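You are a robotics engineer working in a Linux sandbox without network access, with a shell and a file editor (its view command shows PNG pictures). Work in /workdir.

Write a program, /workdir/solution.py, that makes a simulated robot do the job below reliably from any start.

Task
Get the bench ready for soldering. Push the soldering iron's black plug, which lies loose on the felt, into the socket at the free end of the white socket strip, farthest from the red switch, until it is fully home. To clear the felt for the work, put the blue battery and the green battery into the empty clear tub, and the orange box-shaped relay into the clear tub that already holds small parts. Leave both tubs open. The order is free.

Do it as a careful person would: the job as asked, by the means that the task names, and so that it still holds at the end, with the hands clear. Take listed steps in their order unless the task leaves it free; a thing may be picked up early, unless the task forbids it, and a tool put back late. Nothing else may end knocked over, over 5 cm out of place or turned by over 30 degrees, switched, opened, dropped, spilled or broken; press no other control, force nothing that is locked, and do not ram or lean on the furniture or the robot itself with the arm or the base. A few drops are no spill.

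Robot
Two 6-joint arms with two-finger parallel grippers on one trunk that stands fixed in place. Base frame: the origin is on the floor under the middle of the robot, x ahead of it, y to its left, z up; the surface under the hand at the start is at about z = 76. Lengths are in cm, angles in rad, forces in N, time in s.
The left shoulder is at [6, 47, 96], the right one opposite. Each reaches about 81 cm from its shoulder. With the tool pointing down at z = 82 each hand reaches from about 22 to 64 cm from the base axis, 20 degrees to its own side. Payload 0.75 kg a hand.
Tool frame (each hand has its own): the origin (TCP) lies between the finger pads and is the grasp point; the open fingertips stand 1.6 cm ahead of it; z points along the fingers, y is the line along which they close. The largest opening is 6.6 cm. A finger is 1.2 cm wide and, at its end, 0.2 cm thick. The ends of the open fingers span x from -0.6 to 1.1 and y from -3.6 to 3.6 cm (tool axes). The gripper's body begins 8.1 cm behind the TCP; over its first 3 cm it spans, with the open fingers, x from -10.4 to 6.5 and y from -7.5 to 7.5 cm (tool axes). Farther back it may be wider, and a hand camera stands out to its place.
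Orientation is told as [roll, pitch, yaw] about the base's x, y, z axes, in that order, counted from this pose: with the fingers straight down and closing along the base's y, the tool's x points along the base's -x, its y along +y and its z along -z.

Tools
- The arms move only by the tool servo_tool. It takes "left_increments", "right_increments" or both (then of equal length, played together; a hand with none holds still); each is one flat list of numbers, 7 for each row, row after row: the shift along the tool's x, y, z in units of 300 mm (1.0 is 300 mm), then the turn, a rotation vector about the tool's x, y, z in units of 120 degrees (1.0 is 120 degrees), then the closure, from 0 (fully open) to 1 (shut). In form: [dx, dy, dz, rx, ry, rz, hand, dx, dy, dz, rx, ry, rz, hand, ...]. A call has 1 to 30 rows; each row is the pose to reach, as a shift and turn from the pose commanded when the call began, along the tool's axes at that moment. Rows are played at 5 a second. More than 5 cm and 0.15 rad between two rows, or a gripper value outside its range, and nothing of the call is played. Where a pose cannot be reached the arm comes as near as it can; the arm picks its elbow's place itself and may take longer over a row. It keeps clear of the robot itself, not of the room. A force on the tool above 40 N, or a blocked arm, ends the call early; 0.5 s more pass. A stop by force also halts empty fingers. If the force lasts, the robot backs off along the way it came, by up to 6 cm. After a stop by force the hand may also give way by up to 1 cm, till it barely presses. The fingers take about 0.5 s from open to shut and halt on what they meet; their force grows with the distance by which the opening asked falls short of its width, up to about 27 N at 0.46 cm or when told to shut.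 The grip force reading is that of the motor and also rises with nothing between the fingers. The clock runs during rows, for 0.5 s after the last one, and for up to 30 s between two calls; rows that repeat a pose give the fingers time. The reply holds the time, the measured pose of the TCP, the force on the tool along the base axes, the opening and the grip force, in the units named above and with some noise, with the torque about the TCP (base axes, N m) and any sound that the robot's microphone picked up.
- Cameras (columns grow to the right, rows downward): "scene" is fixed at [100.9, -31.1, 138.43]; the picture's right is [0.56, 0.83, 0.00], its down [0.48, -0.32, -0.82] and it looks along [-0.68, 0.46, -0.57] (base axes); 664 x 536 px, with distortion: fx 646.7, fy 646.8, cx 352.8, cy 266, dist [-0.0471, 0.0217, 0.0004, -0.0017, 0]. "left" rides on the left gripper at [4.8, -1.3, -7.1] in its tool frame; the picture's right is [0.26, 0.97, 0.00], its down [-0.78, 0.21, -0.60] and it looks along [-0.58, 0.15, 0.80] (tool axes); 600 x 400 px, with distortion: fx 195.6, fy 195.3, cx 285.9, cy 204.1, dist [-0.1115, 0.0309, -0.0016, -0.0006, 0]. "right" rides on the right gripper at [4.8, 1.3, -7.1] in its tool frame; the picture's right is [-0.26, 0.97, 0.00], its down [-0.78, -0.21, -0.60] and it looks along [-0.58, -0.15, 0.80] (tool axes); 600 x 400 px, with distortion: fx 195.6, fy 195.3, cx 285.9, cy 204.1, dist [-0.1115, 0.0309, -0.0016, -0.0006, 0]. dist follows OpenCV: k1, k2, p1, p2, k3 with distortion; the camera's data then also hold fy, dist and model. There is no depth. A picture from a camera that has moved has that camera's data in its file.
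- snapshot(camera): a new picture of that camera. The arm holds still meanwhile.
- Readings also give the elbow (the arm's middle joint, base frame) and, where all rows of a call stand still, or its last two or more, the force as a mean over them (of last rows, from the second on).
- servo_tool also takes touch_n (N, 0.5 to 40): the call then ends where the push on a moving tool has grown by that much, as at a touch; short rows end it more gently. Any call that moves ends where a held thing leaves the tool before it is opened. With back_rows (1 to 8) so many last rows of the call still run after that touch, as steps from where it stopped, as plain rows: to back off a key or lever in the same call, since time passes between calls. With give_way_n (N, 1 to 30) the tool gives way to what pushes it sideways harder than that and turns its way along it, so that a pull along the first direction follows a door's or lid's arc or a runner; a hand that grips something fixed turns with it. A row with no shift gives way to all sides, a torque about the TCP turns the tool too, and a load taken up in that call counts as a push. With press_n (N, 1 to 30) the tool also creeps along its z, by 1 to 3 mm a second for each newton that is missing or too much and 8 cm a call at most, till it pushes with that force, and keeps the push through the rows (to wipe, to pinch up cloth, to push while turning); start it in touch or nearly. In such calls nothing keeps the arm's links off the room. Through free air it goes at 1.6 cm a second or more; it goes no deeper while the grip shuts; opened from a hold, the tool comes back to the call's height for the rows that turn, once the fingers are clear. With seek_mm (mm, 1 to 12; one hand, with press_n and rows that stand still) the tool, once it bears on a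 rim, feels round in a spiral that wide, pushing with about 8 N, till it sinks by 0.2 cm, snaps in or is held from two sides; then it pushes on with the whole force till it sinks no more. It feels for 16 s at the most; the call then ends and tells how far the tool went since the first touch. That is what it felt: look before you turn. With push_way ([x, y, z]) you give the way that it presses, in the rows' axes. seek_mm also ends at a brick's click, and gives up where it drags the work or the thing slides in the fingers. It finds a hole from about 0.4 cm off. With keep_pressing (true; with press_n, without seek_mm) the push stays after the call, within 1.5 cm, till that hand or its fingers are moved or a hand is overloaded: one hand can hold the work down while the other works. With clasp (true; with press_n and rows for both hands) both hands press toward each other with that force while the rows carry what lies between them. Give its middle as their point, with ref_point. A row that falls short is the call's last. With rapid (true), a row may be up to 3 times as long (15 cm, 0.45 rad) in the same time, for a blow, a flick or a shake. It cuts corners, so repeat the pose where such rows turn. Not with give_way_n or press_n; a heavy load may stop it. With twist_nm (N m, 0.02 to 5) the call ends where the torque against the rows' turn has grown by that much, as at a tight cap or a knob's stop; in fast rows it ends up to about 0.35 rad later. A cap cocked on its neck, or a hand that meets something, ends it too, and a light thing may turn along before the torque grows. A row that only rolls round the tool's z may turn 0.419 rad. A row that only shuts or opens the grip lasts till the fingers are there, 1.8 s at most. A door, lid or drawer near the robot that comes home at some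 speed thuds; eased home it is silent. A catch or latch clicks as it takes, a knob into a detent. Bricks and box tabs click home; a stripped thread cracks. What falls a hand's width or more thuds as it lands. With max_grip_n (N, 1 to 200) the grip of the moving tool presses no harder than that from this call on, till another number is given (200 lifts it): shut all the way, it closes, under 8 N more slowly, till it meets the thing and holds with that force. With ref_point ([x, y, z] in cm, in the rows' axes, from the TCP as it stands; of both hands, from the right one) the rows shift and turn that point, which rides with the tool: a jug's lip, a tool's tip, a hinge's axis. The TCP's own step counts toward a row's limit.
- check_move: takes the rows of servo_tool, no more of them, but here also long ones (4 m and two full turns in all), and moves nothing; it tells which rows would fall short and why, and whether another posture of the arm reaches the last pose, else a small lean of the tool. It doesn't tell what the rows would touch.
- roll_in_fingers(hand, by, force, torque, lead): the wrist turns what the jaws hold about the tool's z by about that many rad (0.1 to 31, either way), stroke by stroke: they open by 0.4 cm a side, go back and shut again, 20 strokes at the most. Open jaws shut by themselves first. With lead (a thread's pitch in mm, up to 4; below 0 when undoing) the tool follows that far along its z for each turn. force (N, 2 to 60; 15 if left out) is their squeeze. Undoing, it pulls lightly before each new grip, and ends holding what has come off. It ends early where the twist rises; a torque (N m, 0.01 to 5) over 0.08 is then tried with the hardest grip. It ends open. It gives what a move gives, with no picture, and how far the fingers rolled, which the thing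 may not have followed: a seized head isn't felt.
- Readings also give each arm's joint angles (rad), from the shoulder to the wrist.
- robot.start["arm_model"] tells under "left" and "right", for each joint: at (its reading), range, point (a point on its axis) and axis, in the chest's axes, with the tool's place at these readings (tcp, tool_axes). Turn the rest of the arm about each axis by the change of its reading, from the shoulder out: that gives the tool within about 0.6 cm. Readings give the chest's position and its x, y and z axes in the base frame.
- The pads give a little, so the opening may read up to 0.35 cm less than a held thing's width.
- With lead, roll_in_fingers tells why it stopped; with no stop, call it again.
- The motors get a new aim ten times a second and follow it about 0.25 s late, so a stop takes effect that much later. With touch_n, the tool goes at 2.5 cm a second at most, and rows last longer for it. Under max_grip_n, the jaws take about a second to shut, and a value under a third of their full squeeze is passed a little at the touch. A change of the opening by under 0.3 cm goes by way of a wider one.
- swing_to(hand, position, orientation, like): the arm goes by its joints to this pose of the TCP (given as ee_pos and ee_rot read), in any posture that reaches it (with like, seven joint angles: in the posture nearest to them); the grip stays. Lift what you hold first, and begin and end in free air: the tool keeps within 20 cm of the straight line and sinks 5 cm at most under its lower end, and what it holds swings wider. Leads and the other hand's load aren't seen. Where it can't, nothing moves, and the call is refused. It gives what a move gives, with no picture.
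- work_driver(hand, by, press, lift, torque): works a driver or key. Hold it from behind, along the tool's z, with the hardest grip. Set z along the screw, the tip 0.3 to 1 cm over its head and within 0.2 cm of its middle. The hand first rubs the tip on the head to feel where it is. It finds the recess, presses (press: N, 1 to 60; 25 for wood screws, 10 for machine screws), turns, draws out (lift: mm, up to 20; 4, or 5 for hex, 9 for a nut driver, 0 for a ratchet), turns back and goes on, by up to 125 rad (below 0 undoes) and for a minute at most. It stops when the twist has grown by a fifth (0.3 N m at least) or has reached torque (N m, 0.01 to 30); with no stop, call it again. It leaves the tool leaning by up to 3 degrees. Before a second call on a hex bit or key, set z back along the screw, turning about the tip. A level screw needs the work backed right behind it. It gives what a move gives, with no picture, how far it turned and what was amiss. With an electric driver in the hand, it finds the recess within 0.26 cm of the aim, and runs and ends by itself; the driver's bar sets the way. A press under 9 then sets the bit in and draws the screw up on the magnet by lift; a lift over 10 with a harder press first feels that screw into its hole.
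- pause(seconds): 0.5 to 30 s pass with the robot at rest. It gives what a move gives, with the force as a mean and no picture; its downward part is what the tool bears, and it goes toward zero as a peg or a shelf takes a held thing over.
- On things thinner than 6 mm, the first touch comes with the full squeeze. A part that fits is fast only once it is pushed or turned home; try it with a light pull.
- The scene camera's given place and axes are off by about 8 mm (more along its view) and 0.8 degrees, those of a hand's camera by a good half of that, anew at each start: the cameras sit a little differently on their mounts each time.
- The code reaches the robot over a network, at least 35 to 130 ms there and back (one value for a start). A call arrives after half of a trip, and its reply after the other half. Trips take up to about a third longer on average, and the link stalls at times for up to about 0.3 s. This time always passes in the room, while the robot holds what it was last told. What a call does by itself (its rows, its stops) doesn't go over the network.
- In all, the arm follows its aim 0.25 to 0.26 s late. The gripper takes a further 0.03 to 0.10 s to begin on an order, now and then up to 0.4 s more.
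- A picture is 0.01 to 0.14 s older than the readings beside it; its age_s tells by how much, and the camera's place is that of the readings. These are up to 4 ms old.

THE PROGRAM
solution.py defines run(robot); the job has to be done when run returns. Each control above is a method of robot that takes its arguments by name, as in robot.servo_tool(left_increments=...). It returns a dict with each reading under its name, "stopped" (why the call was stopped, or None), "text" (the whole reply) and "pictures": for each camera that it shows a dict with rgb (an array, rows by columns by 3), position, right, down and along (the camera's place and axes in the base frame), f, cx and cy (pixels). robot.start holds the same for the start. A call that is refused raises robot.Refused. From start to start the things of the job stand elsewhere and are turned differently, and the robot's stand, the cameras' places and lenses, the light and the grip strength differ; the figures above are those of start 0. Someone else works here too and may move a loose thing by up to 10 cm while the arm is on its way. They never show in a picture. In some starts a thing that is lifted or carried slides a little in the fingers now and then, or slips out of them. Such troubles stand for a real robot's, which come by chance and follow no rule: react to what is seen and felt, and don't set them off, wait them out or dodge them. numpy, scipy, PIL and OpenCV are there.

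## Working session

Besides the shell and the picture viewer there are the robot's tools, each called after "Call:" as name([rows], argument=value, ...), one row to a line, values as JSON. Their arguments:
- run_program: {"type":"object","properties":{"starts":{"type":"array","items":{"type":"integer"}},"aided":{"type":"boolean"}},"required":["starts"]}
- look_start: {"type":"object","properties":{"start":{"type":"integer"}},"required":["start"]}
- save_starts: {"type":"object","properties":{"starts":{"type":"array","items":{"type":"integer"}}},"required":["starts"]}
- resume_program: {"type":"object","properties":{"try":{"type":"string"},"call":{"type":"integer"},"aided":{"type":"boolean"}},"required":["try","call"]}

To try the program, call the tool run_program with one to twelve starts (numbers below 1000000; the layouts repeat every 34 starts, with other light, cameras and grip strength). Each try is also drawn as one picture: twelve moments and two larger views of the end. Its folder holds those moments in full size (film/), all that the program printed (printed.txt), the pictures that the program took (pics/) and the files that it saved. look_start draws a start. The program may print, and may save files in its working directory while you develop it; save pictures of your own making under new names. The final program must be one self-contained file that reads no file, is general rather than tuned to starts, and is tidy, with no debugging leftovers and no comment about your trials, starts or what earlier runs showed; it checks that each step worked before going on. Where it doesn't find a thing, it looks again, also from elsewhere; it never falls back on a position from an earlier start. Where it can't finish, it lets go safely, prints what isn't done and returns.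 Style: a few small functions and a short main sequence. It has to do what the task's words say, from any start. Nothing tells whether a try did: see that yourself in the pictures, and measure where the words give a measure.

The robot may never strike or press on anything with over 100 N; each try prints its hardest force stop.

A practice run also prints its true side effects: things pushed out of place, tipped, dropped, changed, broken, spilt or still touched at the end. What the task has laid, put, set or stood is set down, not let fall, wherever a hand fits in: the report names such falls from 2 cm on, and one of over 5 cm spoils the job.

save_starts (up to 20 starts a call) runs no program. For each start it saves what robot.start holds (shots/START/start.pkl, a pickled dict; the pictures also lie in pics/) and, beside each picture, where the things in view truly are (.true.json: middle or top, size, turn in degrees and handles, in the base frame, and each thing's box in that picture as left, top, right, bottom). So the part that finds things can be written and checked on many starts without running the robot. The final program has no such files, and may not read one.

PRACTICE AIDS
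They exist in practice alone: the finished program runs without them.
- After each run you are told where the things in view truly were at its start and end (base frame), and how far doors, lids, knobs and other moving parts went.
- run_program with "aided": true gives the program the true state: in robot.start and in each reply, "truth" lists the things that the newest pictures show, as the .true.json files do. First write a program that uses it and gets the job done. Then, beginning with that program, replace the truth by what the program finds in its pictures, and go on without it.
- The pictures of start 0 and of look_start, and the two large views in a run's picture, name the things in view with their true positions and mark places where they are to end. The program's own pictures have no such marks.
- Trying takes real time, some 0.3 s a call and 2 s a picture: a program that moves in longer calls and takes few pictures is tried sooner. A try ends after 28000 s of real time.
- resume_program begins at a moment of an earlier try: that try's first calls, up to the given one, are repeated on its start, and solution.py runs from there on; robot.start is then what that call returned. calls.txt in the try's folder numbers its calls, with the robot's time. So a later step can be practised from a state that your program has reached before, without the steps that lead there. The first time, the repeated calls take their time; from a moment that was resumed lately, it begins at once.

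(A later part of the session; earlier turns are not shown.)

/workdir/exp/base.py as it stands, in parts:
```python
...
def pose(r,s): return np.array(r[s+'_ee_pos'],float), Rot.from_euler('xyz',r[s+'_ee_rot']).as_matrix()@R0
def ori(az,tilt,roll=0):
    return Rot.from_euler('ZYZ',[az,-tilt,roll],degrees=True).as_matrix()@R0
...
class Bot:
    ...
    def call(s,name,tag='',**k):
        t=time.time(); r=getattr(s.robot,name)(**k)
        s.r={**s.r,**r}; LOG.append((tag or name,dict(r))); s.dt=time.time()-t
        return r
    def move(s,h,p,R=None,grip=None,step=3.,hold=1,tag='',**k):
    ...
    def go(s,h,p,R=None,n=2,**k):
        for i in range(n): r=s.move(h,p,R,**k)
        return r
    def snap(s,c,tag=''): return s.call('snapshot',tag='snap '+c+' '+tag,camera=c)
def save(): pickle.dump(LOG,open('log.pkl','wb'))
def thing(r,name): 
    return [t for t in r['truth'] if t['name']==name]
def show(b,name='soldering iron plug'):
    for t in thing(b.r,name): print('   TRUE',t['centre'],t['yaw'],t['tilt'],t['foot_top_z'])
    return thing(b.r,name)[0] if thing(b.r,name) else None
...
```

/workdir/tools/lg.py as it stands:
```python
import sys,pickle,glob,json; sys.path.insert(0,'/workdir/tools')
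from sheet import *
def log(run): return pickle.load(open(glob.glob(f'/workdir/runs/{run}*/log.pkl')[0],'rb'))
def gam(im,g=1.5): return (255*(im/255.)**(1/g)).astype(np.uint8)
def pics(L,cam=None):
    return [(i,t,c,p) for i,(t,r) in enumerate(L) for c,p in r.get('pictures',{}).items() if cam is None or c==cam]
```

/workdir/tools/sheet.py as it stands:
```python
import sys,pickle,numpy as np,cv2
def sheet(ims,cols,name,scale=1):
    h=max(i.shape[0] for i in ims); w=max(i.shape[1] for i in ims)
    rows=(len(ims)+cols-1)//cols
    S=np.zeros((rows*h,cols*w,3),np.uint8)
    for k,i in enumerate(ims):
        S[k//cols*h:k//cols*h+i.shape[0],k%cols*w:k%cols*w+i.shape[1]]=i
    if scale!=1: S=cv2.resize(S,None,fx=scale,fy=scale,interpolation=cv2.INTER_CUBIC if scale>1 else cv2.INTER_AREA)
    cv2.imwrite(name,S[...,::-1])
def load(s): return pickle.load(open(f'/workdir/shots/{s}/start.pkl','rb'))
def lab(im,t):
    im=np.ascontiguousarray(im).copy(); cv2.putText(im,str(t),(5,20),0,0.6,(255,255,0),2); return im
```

View /workdir/view/a.png

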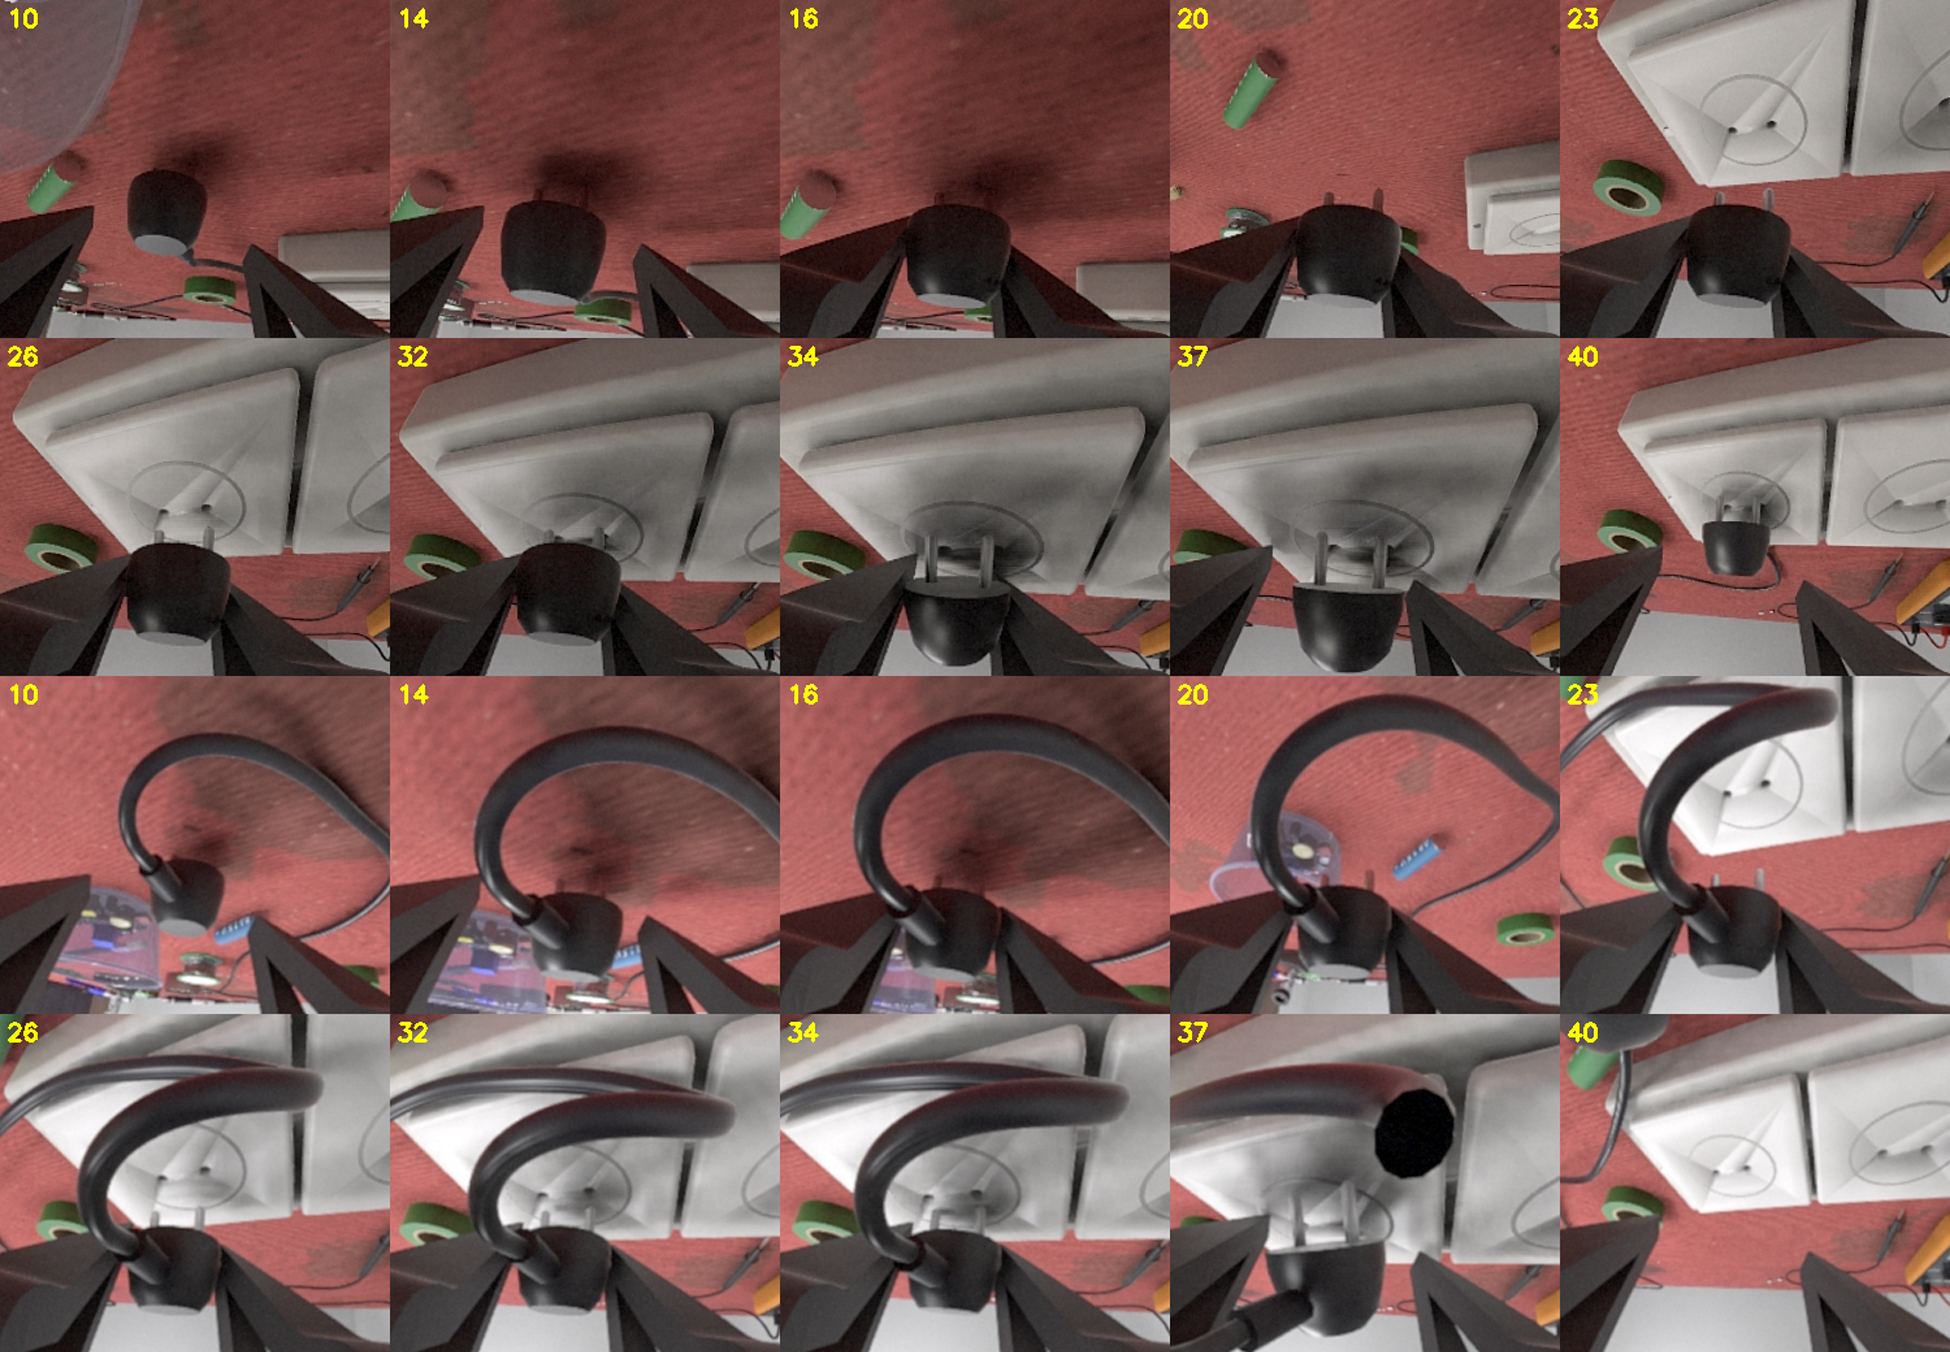

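View /workdir/runs/004_start7/film.png

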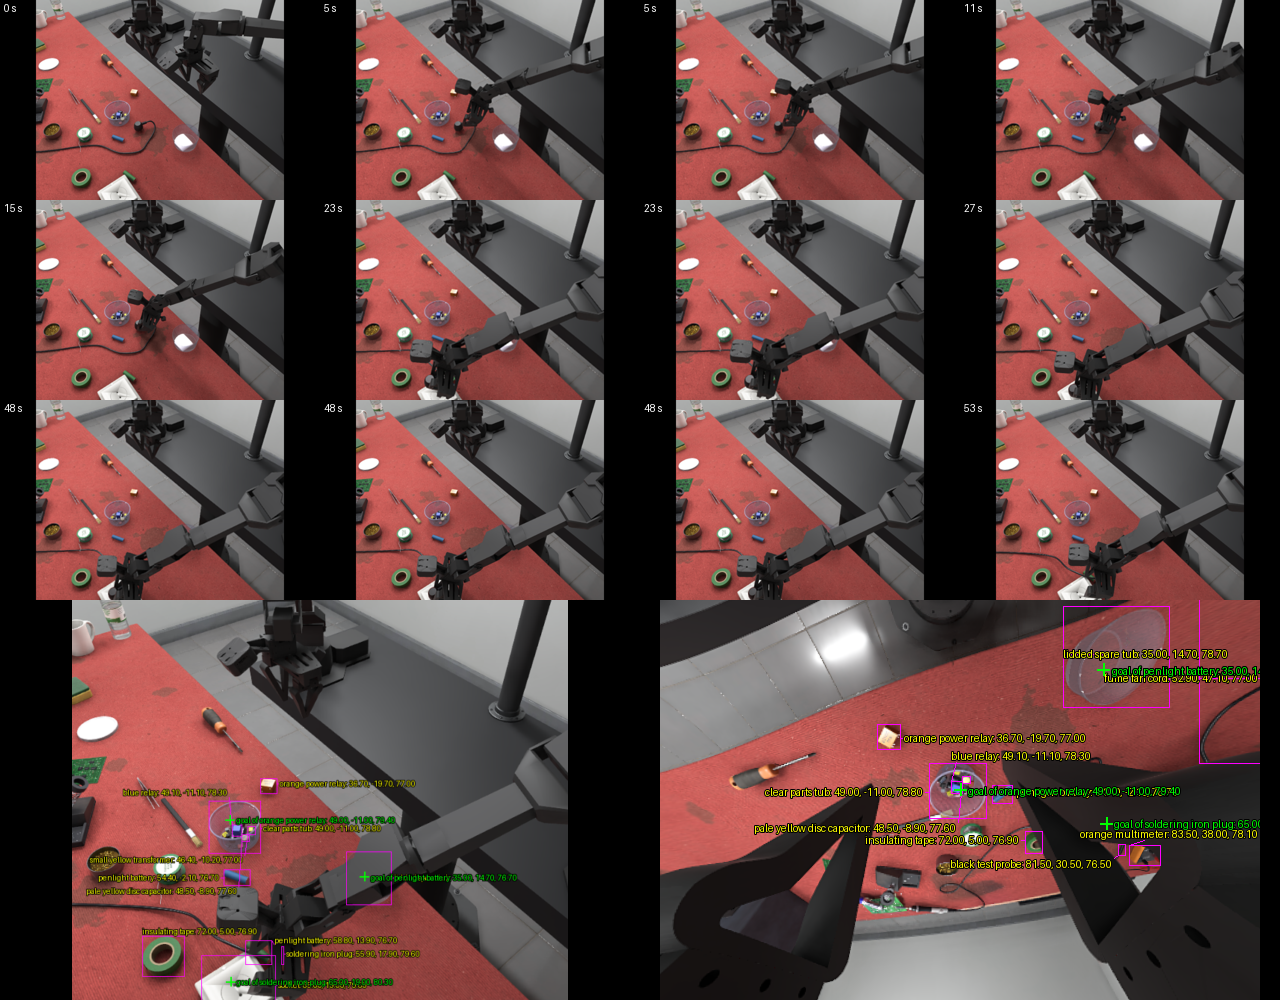

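```bash
cd /workdir
cat >> tools/sheet.py <<'E'
def truth(s):
    import json
    seen={}
    for c in ['scene','left','right']:
        for t in json.load(open(f'/workdir/shots/{s}/pics/000_{c}.true.json'))['things']:
            seen[(t['name'],tuple(t.get('centre',())))]=t
    return list(seen.values())
def named(T,n): return [t for t in T if t['name']==n]
E
python3 - <<'E'
import sys; sys.path.insert(0,'tools')
from sheet import *
def wrap(a,m=360): return (a+m/2)%m-m/2
def d(P,az,lean,sh=(6,47,96)):
    az=np.radians(az); l=np.radians(lean)
    return np.sqrt((P[0]-20*np.sin(l)*np.cos(az)-sh[0])**2+(P[1]-20*np.sin(l)*np.sin(az)-sh[1])**2+(P[2]+20*np.cos(l)-sh[2])**2)
for s in range(34):
    T=truth(s); t=named(T,'soldering iron plug')[0]; S=np.array(named(T,'socket')[0]['centre']); S[2]=83
    c=wrap(t['yaw']-90); P=np.array(t['centre'])-0.8*np.array([np.cos(np.radians(c)),np.sin(np.radians(c)),0]); P[2]=78.7
    o=[]
    for lean in (30,35,40,45):
        best=[]
        for psis in (np.arange(-60,61),180+np.arange(-35,36)):
            m=np.maximum(d(P,c-psis,lean),np.minimum(d(S,-psis,lean),d(S,180-psis,lean))); i=m.argmin(); best.append('%.1f(%4d)'%(m[i],wrap(psis[i])))
        o.append(' '.join(best))
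    print('%2d c=%4d'%(s,c),P[:2].round(0),S[1],' | '.join(o))
E
```

```text
 0 c=-177 [48.  1.] 19.0 62.6( -44) 55.5(-155) | 62.6( -45) 53.9(-155) | 62.5( -46) 52.5(-155) | 62.5( -47) 51.2(-155)
 1 c=  35 [60.  9.] 19.0 56.5(  49) 63.8( 145) | 55.1(  49) 63.6( 145) | 53.9(  49) 63.6( 145) | 52.8(  49) 63.5( 145)
 2 c= -55 [51.  1.] 14.0 57.8(  29) 71.7(-145) | 56.2(  29) 72.9(-145) | 54.8(  28) 74.0(-145) | 53.5(  25) 75.0(-145)
 3 c= -13 [45. -2.] 19.0 55.5(  25) 66.4( 145) | 53.9(  25) 67.0( 145) | 52.5(  25) 67.7( 145) | 51.2(  25) 68.3( 145)
 4 c= -72 [58. 12.] 19.0 56.0(   8) 66.2(-145) | 54.8(   6) 66.8(-145) | 53.6(   4) 67.5(-145) | 52.6(   2) 68.2(-145)
 5 c=  34 [57.  7.] 19.0 56.3(  47) 62.9( 145) | 55.0(  48) 62.7( 145) | 53.8(  48) 62.6( 145) | 52.7(  49) 62.5( 145)
 6 c= 117 [48.  5.] 14.0 62.3(  60) 57.8(-151) | 62.8(  60) 56.2(-151) | 63.4(  60) 54.8(-151) | 64.0(  60) 53.5(-151)
 7 c= 168 [46. -1.] 19.0 63.6( -49) 55.5(-155) | 63.7( -51) 53.9(-155) | 63.8( -52) 52.5(-155) | 63.9( -52) 51.2(-155)
 8 c=  50 [54. -4.] 14.0 61.8(  60) 63.7( 147) | 60.7(  60) 63.0( 148) | 59.8(  60) 62.5( 148) | 58.9(  60) 62.0( 149)
 9 c= -19 [58. 10.] 19.0 55.5(  25) 70.0( 145) | 53.9(  25) 71.0( 145) | 52.5(  25) 72.0( 145) | 51.2(  25) 73.0( 145)
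10 c=-143 [48. -2.] 14.0 62.0( -22) 58.6(-145) | 61.5( -24) 57.9(-145) | 61.0( -25) 57.2(-145) | 60.7( -26) 56.7(-145)
11 c=  76 [52. -2.] 14.0 62.8(  60) 60.3( 170) | 62.3(  60) 59.4( 169) | 62.0(  60) 58.5( 169) | 61.7(  60) 57.7( 168)
12 c= -16 [46.  1.] 19.0 55.5(  25) 65.6( 145) | 53.9(  25) 66.4( 145) | 52.5(  25) 67.1( 145) | 51.2(  25) 67.9( 145)
13 c= -97 [48.  2.] 19.0 56.4(   3) 63.2(-145) | 55.2(   1) 63.5(-145) | 54.2(  -1) 63.9(-145) | 53.3(  -3) 64.3(-145)
14 c= -80 [49. -1.] 19.0 56.5(   1) 69.2(-145) | 55.3(   0) 69.9(-145) | 54.1(  -1) 70.7(-145) | 53.1(  -1) 71.4(-145)
15 c=  31 [52.  2.] 19.0 55.9(  41) 61.1( 145) | 54.6(  43) 60.8( 145) | 53.3(  44) 60.5( 145) | 52.2(  45) 60.4( 145)
16 c= 153 [52.  2.] 19.0 66.9( -60) 55.5(-155) | 67.5( -60) 53.9(-155) | 68.0( -60) 52.5(-155) | 68.6( -60) 51.2(-155)
17 c=   8 [59.  8.] 19.0 55.6(  33) 67.9( 145) | 54.1(  34) 68.4( 145) | 52.8(  35) 68.9( 145) | 51.5(  36) 69.4( 145)
18 c=-113 [59.  7.] 19.0 60.1( -28) 63.5(-145) | 59.3( -28) 63.2(-145) | 58.6( -28) 63.0(-145) | 58.0( -28) 62.8(-145)
19 c=  -7 [52.  9.] 19.0 55.5(  25) 64.3( 145) | 53.9(  25) 65.0( 145) | 52.5(  25) 65.8( 145) | 51.2(  25) 66.6( 145)
20 c=-152 [59.  6.] 19.0 63.7( -50) 58.9(-145) | 63.4( -49) 57.8(-145) | 63.1( -49) 56.7(-145) | 63.0( -49) 55.7(-145)
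21 c=  61 [58.  8.] 19.0 57.9(  60) 60.0( 152) | 56.8(  60) 59.4( 152) | 55.9(  60) 58.8( 152) | 55.1(  60) 58.2( 151)
22 c= 115 [52. -1.] 19.0 69.4(  60) 57.1( 175) | 69.9(  60) 55.7( 176) | 70.4(  60) 54.5( 177) | 70.9(  60) 53.4( 177)
23 c= -79 [47.  0.] 19.0 55.7(  14) 67.1(-145) | 54.4(  11) 67.9(-145) | 53.2(   9) 68.7(-145) | 52.1(   7) 69.5(-145)
24 c=-158 [54.  9.] 19.0 61.1( -34) 55.5(-155) | 60.8( -36) 53.9(-155) | 60.7( -38) 52.5(-155) | 60.6( -39) 51.2(-155)
25 c= -41 [52.  2.] 19.0 55.5(  25) 72.2( 145) | 53.9(  25) 73.5( 145) | 52.5(  25) 74.6( 145) | 51.2(  23) 75.8( 145)
26 c= -32 [56. 10.] 19.0 55.5(  25) 69.7( 145) | 53.9(  25) 71.0( 145) | 52.5(  25) 72.2( 145) | 51.2(  25) 73.3( 145)
27 c=-118 [47.  2.] 19.0 57.4(  -8) 59.4(-145) | 56.4( -10) 59.2(-145) | 55.7( -12) 59.2(-145) | 55.0( -13) 59.2(-145)
28 c=-148 [44.  1.] 14.0 60.2(  -9) 57.8(-151) | 59.7( -13) 56.2(-151) | 59.2( -15) 54.8(-151) | 58.9( -18) 53.5(-151)
29 c= -74 [55.  9.] 14.0 57.8(  23) 66.1(-145) | 56.5(  19) 66.8(-145) | 55.3(  15) 67.5(-145) | 54.2(  13) 68.2(-145)
30 c=  90 [48. -0.] 19.0 61.7(  60) 56.4(-176) | 61.7(  60) 55.2(-178) | 61.7(  60) 54.0(-180) | 61.7(  60) 53.1( 179)
31 c= -84 [55. 16.] 19.0 55.6(  18) 59.4(-145) | 54.3(  13) 59.8(-145) | 53.1(   9) 60.2(-145) | 52.2(   6) 60.6(-145)
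32 c=-111 [60. 11.] 19.0 59.6( -25) 62.0(-145) | 58.8( -25) 61.7(-145) | 58.2( -26) 61.4(-145) | 57.6( -26) 61.2(-145)
33 c= -43 [56. 11.] 19.0 55.5(  25) 69.0(-145) | 53.9(  25) 70.2(-145) | 52.5(  25) 71.4(-145) | 51.2(  25) 72.5(-145)
```

```bash
cd /workdir; cat >> exp/base.py <<'E'
SH={'left':np.array([6,47,96.]),'right':np.array([6,-47,96.])}
def reach(h,P,az,lean): return np.linalg.norm(np.array(P)-20*ori(az,lean)[:,2]-SH[h])
def u(a): return np.array([np.cos(np.radians(a)),np.sin(np.radians(a)),0])
def plug(b):
    t=show(b); c=wrap(t['yaw']-90); return np.array(t['centre'])-0.8*u(c),c
E
cat > exp/e3.py <<'E'
def run(robot):
    b=Bot(robot)
    try:
        P,c=plug(b); G=P.copy(); G[2]=78.7; lean=30
        T=b.r['truth']; obs=[(np.array(t['centre'][:2]),11 if 'tub' in t['name'] else 5) for t in T if 'tub' in t['name'] or 'penlight' in t['name']]
        best=None
        for h in SH:
          for lean in (25,30,35,40):
            for psi in range(-60,61,5):
                if reach(h,G,c-psi,lean)>57.5: continue
                for x in range(38,58,2):
                    for y in range(-6,22,2):
                        Q=np.array([x,y,78.7])
                        if any(np.linalg.norm(Q[:2]-o)<r for o,r in obs): continue
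                        for c2 in range(-90,91,10):
                            if reach(h,Q,c2-psi,lean)>57: continue
                            cost=abs(c2+20)*.3+np.linalg.norm(Q-G)+abs(psi)*.03+lean*.05
                            if best is None or cost<best[0]: best=cost,h,lean,psi,Q,c2
        print('PLAN',c,best); _,h,lean,psi,Q,c2=best
        if h=='right': b.go('left',[30,35,105],ori(-25,0),n=1)
        R=ori(c-psi,lean)
        b.go(h,G+[0,0,12]-4*R[:,2],R,n=1)
        b.go(h,G-5*R[:,2],R,n=2)
        b.go(h,G,R,n=3,step=.7); show(b)
        p,R1=pose(b.r,h); b.move(h,p,R1,grip=1,hold=4); b.snap(h); show(b)
        b.go(h,G+[0,0,4],R,step=1.5); show(b)
        for f in (.5,1): R=ori(c+(c2-c)*f-psi,lean); b.move(h,G+(Q-G)*f+[0,0,4],R,step=1.5)
        show(b); b.snap('scene')
        b.go(h,Q,R,step=1,n=3); P1,c1=plug(b); b.snap(h)
        p,R1=pose(b.r,h); b.move(h,p,R1,grip=0.35,hold=3); show(b); b.snap(h)
        p,R1=pose(b.r,h); b.move(h,p,R1,grip=0.,hold=3); show(b)
        b.go(h,p-8*R1[:,2],R1); show(b); b.snap(h)
        b.go(h,p-8*R1[:,2]+[-5,0,10],R1,n=1)
        b.call('pause',seconds=3); b.snap('scene'); P2,c3=plug(b)
        print('RESULT',h,P.round(1),c,'set',P1.round(1),c1,'end',P2.round(1),c3,'tilt',thing(b.r,'soldering iron plug')[0]['tilt'])
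    finally: save(); print('.'*2500)
E
cat exp/base.py exp/e3.py > solution.py
```

```text
(no output)
```

Call:
run_program(starts=[8,10,18,30], aided=true)

```text
start 8: the program ran to its end; ended at 38 s after 27 calls; force stops 0; side effects: none; picture: runs/005_start8/film.png
truly, at the start (base frame, cm): soldering iron plug middle [54.2, -3.0, 78.1], turned 140.0 degrees; socket middle [65.0, 14.0, 79.6], turned 90.0 degrees; penlight battery middle [43.6, 2.3, 76.7], turned 26.0 degrees; lidded spare tub middle [52.1, 23.0, 78.7], turned 124.0 degrees; penlight battery middle [57.9, 10.0, 76.7], turned 60.0 degrees; orange power relay middle [40.8, -34.1, 77.0], turned 138.0 degrees; clear parts tub middle [49.0, -16.0, 78.8], turned 90.0 degrees; small yellow transformer middle [46.4, -15.2, 77.0], turned 55.0 degrees; blue relay middle [49.1, -16.1, 78.3], turned -128.0 degrees; dark green capacitor middle [47.1, -13.5, 77.0], turned 90.0 degrees; pale yellow disc capacitor middle [48.5, -13.9, 77.6], turned 109.0 degrees; black capacitor middle [47.3, -18.3, 77.0], turned -145.0 degrees; dark purple capacitor middle [48.1, -15.8, 77.0], turned 140.0 degrees; long black capacitor middle [49.9, -16.5, 77.0], turned 142.0 degrees; red film capacitor middle [50.1, -13.1, 76.7], turned 160.0 degrees; black transistor middle [49.0, -18.8, 76.6], turned 140.0 degrees
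truly, at the end (base frame, cm): soldering iron plug middle [54.0, -3.7, 78.2], turned 115.0 degrees; socket middle [65.0, 14.0, 79.6], turned 90.0 degrees; penlight battery middle [43.6, 2.3, 76.7], turned 26.0 degrees; lidded spare tub middle [52.1, 23.0, 78.7], turned 124.0 degrees; penlight battery middle [57.9, 10.0, 76.7], turned 60.0 degrees; orange power relay middle [40.8, -34.1, 77.0], turned 138.0 degrees; clear parts tub middle [49.0, -16.0, 78.8], turned 90.0 degrees; pale yellow disc capacitor middle [48.5, -13.9, 77.6], turned 109.0 degrees; dark green capacitor middle [47.1, -13.5, 77.0], turned 90.0 degrees; blue relay middle [49.1, -16.1, 78.3], turned -128.0 degrees; red film capacitor middle [50.1, -13.1, 76.7], turned 160.0 degrees; small yellow transformer middle [46.4, -15.2, 77.0], turned 55.0 degrees; dark purple capacitor middle [48.1, -15.8, 77.0], turned 140.0 degrees; eight-pin chip middle [51.1, -14.1, 76.6], turned 140.0 degrees; long black capacitor middle [49.9, -16.5, 77.0], turned 142.0 degrees; eight-pin chip middle [51.9, -15.2, 76.6], turned 110.0 degrees
truly, parts that move: fume fan vanes turns from 0 (shut) to 180 (open) degrees: -0 at the start, -0 to -0 on the way, -0 at the end; fume fan speed dial turns from 0 (shut) to 120 (open) degrees: 0 at the start, 0 to 0 on the way, 0 at the end
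................................................................................................................................................................................................................................................................................................................................................................................................................................................................................................................................................................................................................................................................................................................................................................................................................................................................................................................................................................................................................................................................................................................................................................................................................................................................................................................................................................................................................................................................................................................................................................................................................................................................................................................................................................................................................................................................................................................................................................................................................................................................................................................................................................................................................................................................................................................................................................................................................................................................................................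...................................................................................................

start 10: the program ran to its end; ended at 36 s after 26 calls; force stops 0; side effects: none; picture: runs/005_start10/film.png
truly, at the start (base frame, cm): soldering iron plug middle [47.6, -2.1, 78.1], turned -53.0 degrees; socket middle [65.0, 14.0, 79.6], turned 90.0 degrees; penlight battery middle [37.4, -9.7, 76.7], turned -76.0 degrees; lidded spare tub middle [34.0, 9.4, 78.7], turned -146.0 degrees; penlight battery middle [50.6, 21.2, 76.7], turned 169.0 degrees; orange power relay middle [32.5, -29.9, 77.0], turned 89.0 degrees; clear parts tub middle [49.0, -16.0, 78.8], turned 90.0 degrees; small yellow transformer middle [46.4, -15.2, 77.0], turned 55.0 degrees; blue relay middle [49.1, -16.1, 78.3], turned -128.0 degrees; dark green capacitor middle [47.1, -13.5, 77.0], turned 90.0 degrees; black capacitor middle [47.3, -18.3, 77.0], turned -145.0 degrees; pale yellow disc capacitor middle [48.5, -13.9, 77.6], turned 109.0 degrees; dark purple capacitor middle [48.1, -15.8, 77.0], turned 140.0 degrees; dark grey inductor middle [48.7, -13.8, 76.9], turned 90.0 degrees; black transistor middle [49.0, -18.8, 76.6], turned 140.0 degrees; long black capacitor middle [49.9, -16.5, 77.0], turned 142.0 degrees
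truly, at the end (base frame, cm): soldering iron plug middle [45.1, 1.5, 78.1], turned 7.0 degrees; socket middle [65.0, 14.0, 79.6], turned 90.0 degrees; penlight battery middle [37.4, -9.7, 76.7], turned -76.0 degrees; lidded spare tub middle [34.0, 9.4, 78.7], turned -146.0 degrees; penlight battery middle [50.6, 21.2, 76.7], turned 169.0 degrees; orange power relay middle [32.5, -29.9, 77.0], turned 89.0 degrees; clear parts tub middle [49.0, -16.0, 78.8], turned 90.0 degrees; dark green capacitor middle [47.1, -13.5, 77.0], turned 90.0 degrees; pale yellow disc capacitor middle [48.5, -13.9, 77.6], turned 109.0 degrees; small yellow transformer middle [46.4, -15.2, 77.0], turned 55.0 degrees; dark grey inductor middle [48.7, -13.8, 76.9], turned 90.0 degrees; blue relay middle [49.1, -16.1, 78.3], turned -128.0 degrees; red film capacitor middle [50.1, -13.1, 76.7], turned 160.0 degrees; dark purple capacitor middle [48.1, -15.8, 77.0], turned 140.0 degrees; eight-pin chip middle [51.1, -14.1, 76.6], turned 140.0 degrees; black capacitor middle [47.3, -18.3, 77.0], turned -145.0 degrees
.........................................................................................................................................................................................................................................................................................................................................................................................................................................................................................................................................................................................................................................................................................................................................................................................................................................................................................................................................................................................................................................................................................................................................................................................................................................................................................................................................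..........................................................................................................................................................................................................................................................................................................................................................................................................................................................................................................................................................................................................................................................................................................................................................................................................................................................................................................................................................................................................................................................................................................................................................................................................................................................

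start 18: the program ran to its end; ended at 36 s after 26 calls; force stops 0; side effects: none; picture: runs/005_start18/film.png
truly, at the start (base frame, cm): soldering iron plug middle [58.6, 6.2, 77.9], turned -23.0 degrees; socket middle [65.0, 19.0, 79.6], turned 90.0 degrees; penlight battery middle [34.6, 12.7, 76.7], turned 84.0 degrees; lidded spare tub middle [43.4, 20.3, 78.7], turned 102.0 degrees; penlight battery middle [53.4, 19.9, 76.7], turned 150.0 degrees; orange power relay middle [38.1, -25.9, 77.0], turned 38.0 degrees; clear parts tub middle [49.0, -11.0, 78.8], turned 90.0 degrees; small yellow transformer middle [46.4, -10.2, 77.0], turned 55.0 degrees; dark green capacitor middle [47.1, -8.5, 77.0], turned 90.0 degrees; blue relay middle [49.1, -11.1, 78.3], turned -128.0 degrees; pale yellow disc capacitor middle [48.5, -8.9, 77.6], turned 109.0 degrees; black capacitor middle [47.3, -13.3, 77.0], turned -145.0 degrees; dark purple capacitor middle [48.1, -10.8, 77.0], turned 140.0 degrees; dark grey inductor middle [48.7, -8.8, 76.9], turned 90.0 degrees; long black capacitor middle [49.9, -11.5, 77.0], turned 142.0 degrees; black transistor middle [49.0, -13.8, 76.6], turned 140.0 degrees
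truly, at the end (base frame, cm): soldering iron plug middle [57.8, 8.0, 77.9], turned 7.0 degrees; socket middle [65.0, 19.0, 79.6], turned 90.0 degrees; penlight battery middle [34.6, 12.7, 76.7], turned 84.0 degrees; lidded spare tub middle [43.4, 20.3, 78.7], turned 102.0 degrees; penlight battery middle [53.4, 19.9, 76.7], turned 150.0 degrees; orange power relay middle [38.1, -25.9, 77.0], turned 38.0 degrees; clear parts tub middle [49.0, -11.0, 78.8], turned 90.0 degrees; pale yellow disc capacitor middle [48.5, -8.9, 77.6], turned 109.0 degrees; dark green capacitor middle [47.1, -8.5, 77.0], turned 90.0 degrees; red film capacitor middle [50.1, -8.1, 76.7], turned 160.0 degrees; dark grey inductor middle [48.7, -8.8, 76.9], turned 90.0 degrees; blue relay middle [49.1, -11.1, 78.3], turned -128.0 degrees; small yellow transformer middle [46.4, -10.2, 77.0], turned 55.0 degrees; eight-pin chip middle [51.1, -9.1, 76.6], turned 140.0 degrees; dark purple capacitor middle [48.1, -10.8, 77.0], turned 140.0 degrees; eight-pin chip middle [51.9, -10.2, 76.6], turned 110.0 degrees
.................................................................................................................................................................................................................................................................................................................................................................................................................................................................................................................................................................................................................................................................................................................................................................................................................................................................................................................................................................................................................................................................................................................................................................................................................................................................................................................................................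..................................................................................................................................................................................................................................................................................................................................................................................................................................................................................................................................................................................................................................................................................................................................................................................................................................................................................................................................................................................................................................................................................................................................................................................................................................................

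start 30: the program ran to its end; ended at 37 s after 27 calls; force stops 1, the hardest at 40 N; side effects: none; picture: runs/005_start30/film.png
truly, at the start (base frame, cm): soldering iron plug middle [47.7, 0.7, 78.1], turned -180.0 degrees; socket middle [65.0, 19.0, 79.6], turned 90.0 degrees; penlight battery middle [32.9, 2.6, 76.7], turned -26.0 degrees; lidded spare tub middle [45.9, 12.6, 78.7], turned 168.0 degrees; penlight battery middle [52.7, 27.1, 76.7], turned -42.0 degrees; orange power relay middle [38.6, -14.0, 77.0], turned -129.0 degrees; clear parts tub middle [49.0, -11.0, 78.8], turned 90.0 degrees; small yellow transformer middle [46.4, -10.2, 77.0], turned 55.0 degrees; blue relay middle [49.1, -11.1, 78.3], turned -128.0 degrees; dark green capacitor middle [47.1, -8.5, 77.0], turned 90.0 degrees; black capacitor middle [47.3, -13.3, 77.0], turned -145.0 degrees; pale yellow disc capacitor middle [48.5, -8.9, 77.6], turned 109.0 degrees; dark purple capacitor middle [48.1, -10.8, 77.0], turned 140.0 degrees; dark grey inductor middle [48.7, -8.8, 76.9], turned 90.0 degrees; long black capacitor middle [49.9, -11.5, 77.0], turned 142.0 degrees; red film capacitor middle [50.1, -8.1, 76.7], turned 160.0 degrees
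truly, at the end (base frame, cm): soldering iron plug middle [45.1, 3.0, 78.1], turned 93.0 degrees; socket middle [65.0, 19.0, 79.6], turned 90.0 degrees; penlight battery middle [32.9, 2.6, 76.7], turned -26.0 degrees; lidded spare tub middle [45.9, 12.6, 78.7], turned 168.0 degrees; penlight battery middle [52.7, 27.1, 76.7], turned -42.0 degrees; orange power relay middle [38.6, -14.0, 77.0], turned -129.0 degrees; clear parts tub middle [49.0, -11.0, 78.8], turned 90.0 degrees; dark green capacitor middle [47.1, -8.5, 77.0], turned 90.0 degrees; pale yellow disc capacitor middle [48.5, -8.9, 77.6], turned 109.0 degrees; small yellow transformer middle [46.4, -10.2, 77.0], turned 55.0 degrees; dark grey inductor middle [48.7, -8.8, 76.9], turned 90.0 degrees; blue relay middle [49.1, -11.1, 78.3], turned -128.0 degrees; red film capacitor middle [50.1, -8.1, 76.7], turned 160.0 degrees; dark purple capacitor middle [48.1, -10.8, 77.0], turned 140.0 degrees; black capacitor middle [47.3, -13.3, 77.0], turned -145.0 degrees; long black capacitor middle [49.9, -11.5, 77.0], turned 142.0 degrees
.....................................................................................................................................................................................................................................................................................................................................................................................................................................................................................................................................................................................................................................................................................................................................................................................................................................................................................................................................................................................................................................................................................................................................................................................................................................................................................................................................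..............................................................................................................................................................................................................................................................................................................................................................................................................................................................................................................................................................................................................................................................................................................................................................................................................................................................................................................................................................................................................................................................................................................................................................................................................................................................
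```

```bash
cd /workdir; for s in 8 10 18 30; do echo == $s; grep -E "PLAN|TRUE|RESULT|stopped" runs/005_start$s/printed.txt | cut -c1-170; done;  python3 -c "
import sys; sys.path.insert(0,'tools')
from lg import *; from cam import *
ims=[]
for r in [8,10,18,30]:
    L=log('005_start%d'%r)
    P=pics(L,'scene')
    ims+=[lab(Cam(p).top(35,80,-25,25,77,.12),r) for i,t,c,p in (P[0],P[-1])]
sheet(ims,4,'view/a.png',1)
"
```

```text
== 8
   TRUE [54.2, -3.0, 78.1] 140.0 1 [76.0, 80.2]
PLAN 50.0 (np.float64(2.7486349926649165), 'right', 30, -25, array([54. , -4. , 78.7]), -20)
   TRUE [54.2, -3.0, 78.1] 140.0 1 [76.0, 80.2]
   TRUE [53.9, -2.8, 78.1] 138.0 1 [76.0, 80.3]
   TRUE [53.9, -3.0, 82.0] 137.0 1 [79.9, 84.1]
   TRUE [55.1, -3.9, 85.7] 67.0 8 [83.2, 88.2]
   TRUE [55.0, -4.0, 79.1] 68.0 6 [76.7, 81.5]
   TRUE [54.0, -3.7, 78.2] 115.0 8 [75.8, 80.6]
   TRUE [54.0, -3.7, 78.2] 115.0 8 [75.8, 80.6]
   TRUE [54.0, -3.7, 78.2] 115.0 8 [75.8, 80.6]
   TRUE [54.0, -3.7, 78.2] 115.0 8 [75.8, 80.6]
RESULT right [53.7 -3.6 78.1] 50.0 set [54.3 -3.7 79.1] -22.0 end [53.3 -4.  78.2] 25.0 tilt 8
== 10
   TRUE [47.6, -2.1, 78.1] -53.0 0 [76.0, 80.2]
PLAN -143.0 (np.float64(8.9233503376331), 'left', 40, -45, array([44. ,  2. , 78.7]), -20)
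   TRUE [47.6, -2.1, 78.1] -53.0 0 [76.0, 80.2]
   TRUE [46.9, -2.4, 78.2] -48.0 2 [75.9, 80.4]
   TRUE [46.3, -2.1, 80.7] -48.0 1 [78.6, 82.9]
   TRUE [45.0, 1.2, 85.9] 78.0 9 [83.4, 88.5]
   TRUE [45.0, 1.4, 79.4] 78.0 9 [76.8, 81.9]
   TRUE [45.2, 1.3, 78.2] 15.0 39 [74.9, 81.5]
   TRUE [45.2, 1.5, 78.1] 7.0 45 [74.8, 81.4]
   TRUE [45.1, 1.5, 78.1] 7.0 45 [74.8, 81.5]
   TRUE [45.1, 1.5, 78.1] 7.0 45 [74.8, 81.5]
RESULT left [48.2 -1.6 78.1] -143.0 set [44.2  1.6 79.4] -12.0 end [45.   2.3 78.1] -83.0 tilt 45
== 18
   TRUE [58.6, 6.2, 77.9] -23.0 13 [75.2, 80.5]
PLAN -113.0 (np.float64(6.150707583209415), 'left', 40, -35, array([56. ,  8. , 78.7]), -20)
   TRUE [58.6, 6.2, 77.9] -23.0 13 [75.2, 80.5]
   TRUE [59.2, 6.3, 78.0] -26.0 13 [75.3, 80.6]
   TRUE [58.7, 6.6, 81.3] -28.0 13 [78.6, 84.0]
   TRUE [57.0, 8.4, 82.7] 65.0 17 [79.8, 85.6]
   TRUE [57.2, 7.9, 77.8] 65.0 20 [74.8, 80.8]
   TRUE [57.7, 8.4, 78.0] 5.0 7 [75.6, 80.4]
   TRUE [57.9, 8.0, 77.9] 8.0 11 [75.3, 80.5]
   TRUE [57.8, 8.0, 77.9] 7.0 12 [75.3, 80.5]
   TRUE [57.8, 8.0, 77.9] 7.0 12 [75.3, 80.5]
RESULT left [58.9  6.9 77.9] -113.0 set [56.5  8.2 77.8] -25.0 end [57.7  8.8 77.9] -83.0 tilt 12
== 30
   TRUE [47.7, 0.7, 78.1] -180.0 1 [76.0, 80.3]
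PLAN 90.0 (np.float64(2.5162277660168355), 'right', 35, -15, array([48. ,  0. , 78.7]), -20)
   TRUE [47.7, 0.7, 78.1] -180.0 1 [76.0, 80.3]
 t 14.6 goal [48.1  -0.22 79.03] err [-0.03  0.27  0.03] [ 0.4 -0.5  0.1] F [17.1, 12.9, -1.1] w 4.82 stopped in row 1 (right hand): the force on the tool passed its limi
   TRUE [47.3, 0.8, 78.1] 177.0 0 [76.0, 80.2]
   TRUE [47.3, 0.7, 81.7] 177.0 7 [79.2, 84.1]
   TRUE [48.6, 1.0, 85.5] 68.0 3 [83.2, 87.8]
   TRUE [48.4, 0.8, 78.9] 68.0 2 [76.7, 81.1]
   TRUE [45.9, 1.7, 78.5] 106.0 36 [75.0, 81.9]
   TRUE [45.6, 2.3, 78.3] 102.0 50 [74.9, 81.8]
   TRUE [45.1, 3.0, 78.1] 93.0 65 [74.8, 81.3]
   TRUE [45.1, 3.0, 78.1] 93.0 65 [74.8, 81.3]
RESULT right [47.7 -0.1 78.1] 90.0 set [47.7  1.1 78.9] -22.0 end [44.3  3.  78.1] 3.0 tilt 65
```

View /workdir/view/a.png

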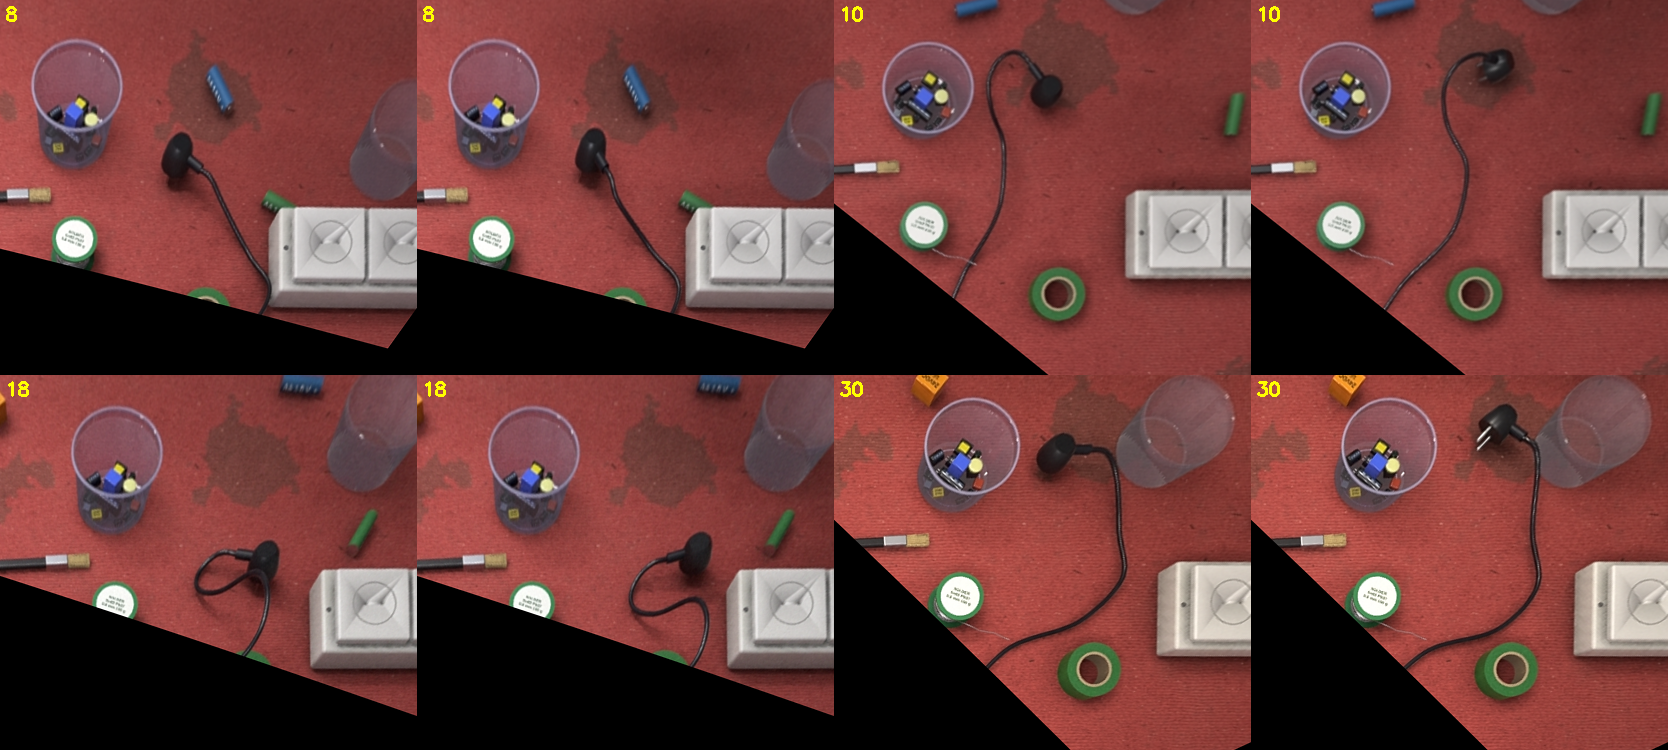

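```bash
cd /workdir
cat >> exp/base.py <<'E'
import builtins
_f=open('dbg.txt','w')
def print(*a,**k): builtins.print(*a,file=_f,flush=True)
E
cat > exp/e4.py <<'E'
def run(robot):
    b=Bot(robot); h='left'; b.grip[h]=1
    try:
        S=np.array([65,19,80.])
        b.snap(h); P,c=plug(b)
        for i in range(4):
            p,R1=pose(b.r,h); dy=wrap(-c,180)
            b.move(h,p+S+[0,0,2.1+.4]-P,Rot.from_euler('z',dy,degrees=True).as_matrix()@R1); P,c=plug(b)
        b.snap(h); p0,R0_=pose(b.r,h); p0=p0+(S-P)*[1,1,0]
        for i in range(14):
            p,R1=pose(b.r,h)
            b.move(h,[p0[0],p0[1],p[2]-.4],R0_); plug(b)
            if i%3==2: b.snap(h)
        p,R1=pose(b.r,h); b.move(h,p,R1,grip=0.1,hold=3); show(b); b.snap(h)
        b.go(h,p-6*R1[:,2],R1); show(b); b.snap(h)
    finally: save()
E
cat exp/base.py exp/e4.py > solution.py; sed -n 20,30p runs/004_start19/calls.txt
```

```text
20 19.1 s snapshot
21 22.1 s servo_tool
22 23.3 s servo_tool
23 23.3 s snapshot
24 24.7 s servo_tool
25 25.7 s servo_tool
26 25.8 s snapshot
27 25.8 s snapshot
28 26.8 s servo_tool
29 27.8 s servo_tool
30 28.8 s servo_tool
```

Call:
resume_program(try="004_start19", call=26, aided=true)

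```text
start 19: the program ran to its end; ended at 48 s after 29 calls; force stops 0; side effects: none; picture: runs/006_start19/film.png
truly, at the start (base frame, cm): soldering iron plug middle [53.1, 9.2, 78.1], turned 83.0 degrees; socket middle [65.0, 19.0, 79.6], turned 90.0 degrees; penlight battery middle [33.3, -6.3, 76.7], turned 121.0 degrees; lidded spare tub middle [41.2, 9.9, 78.7], turned 152.0 degrees; penlight battery middle [51.1, 2.3, 76.7], turned -69.0 degrees; orange power relay middle [38.9, -6.9, 77.0], turned 152.0 degrees; clear parts tub middle [49.0, -11.0, 78.8], turned 90.0 degrees; small yellow transformer middle [46.4, -10.2, 77.0], turned 55.0 degrees; dark green capacitor middle [47.1, -8.5, 77.0], turned 90.0 degrees; blue relay middle [49.1, -11.1, 78.3], turned -128.0 degrees; pale yellow disc capacitor middle [48.5, -8.9, 77.6], turned 109.0 degrees; black capacitor middle [47.3, -13.3, 77.0], turned -145.0 degrees; dark purple capacitor middle [48.1, -10.8, 77.0], turned 140.0 degrees; dark grey inductor middle [48.7, -8.8, 76.9], turned 90.0 degrees; long black capacitor middle [49.9, -11.5, 77.0], turned 142.0 degrees; red film capacitor middle [50.1, -8.1, 76.7], turned 160.0 degrees
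truly, at the end (base frame, cm): soldering iron plug middle [66.0, 19.0, 81.3], turned 90.0 degrees; socket middle [65.0, 19.0, 79.6], turned 90.0 degrees; penlight battery middle [33.3, -6.3, 76.7], turned 121.0 degrees; lidded spare tub middle [41.2, 9.9, 78.7], turned 152.0 degrees; penlight battery middle [51.1, 2.3, 76.7], turned -69.0 degrees; orange power relay middle [38.9, -6.9, 77.0], turned 152.0 degrees; clear parts tub middle [49.0, -11.0, 78.8], turned 90.0 degrees; fume fan plug middle [64.2, 36.6, 80.4], turned -90.0 degrees; insulating tape middle [72.0, 5.0, 76.9], turned 90.0 degrees; black test probe middle [81.5, 30.5, 76.5], turned 0.0 degrees; bench mains switch middle [65.0, 45.1, 79.7], turned to -12.0 degrees (shut -12.0, open 12.0); multimeter dial middle [84.0, 38.0, 79.5], turned to 0.0 degrees (shut 0.0, open 180.0); orange multimeter middle [83.5, 38.0, 78.1], turned 90.0 degrees; fume fan cord middle [52.9, 47.1, 77.0]; red film capacitor middle [50.1, -8.1, 76.7], turned 160.0 degrees; solder wire reel middle [64.8, -8.7, 77.4], turned 70.0 degrees
truly, parts that move: bench mains switch turns from -12 (shut) to 12 (open) degrees: -12 at the start, -12 to -12 on the way, -12 at the end; multimeter dial turns from 0 (shut) to 180 (open) degrees: 0 at the start, 0 to 0 on the way, 0 at the end
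```

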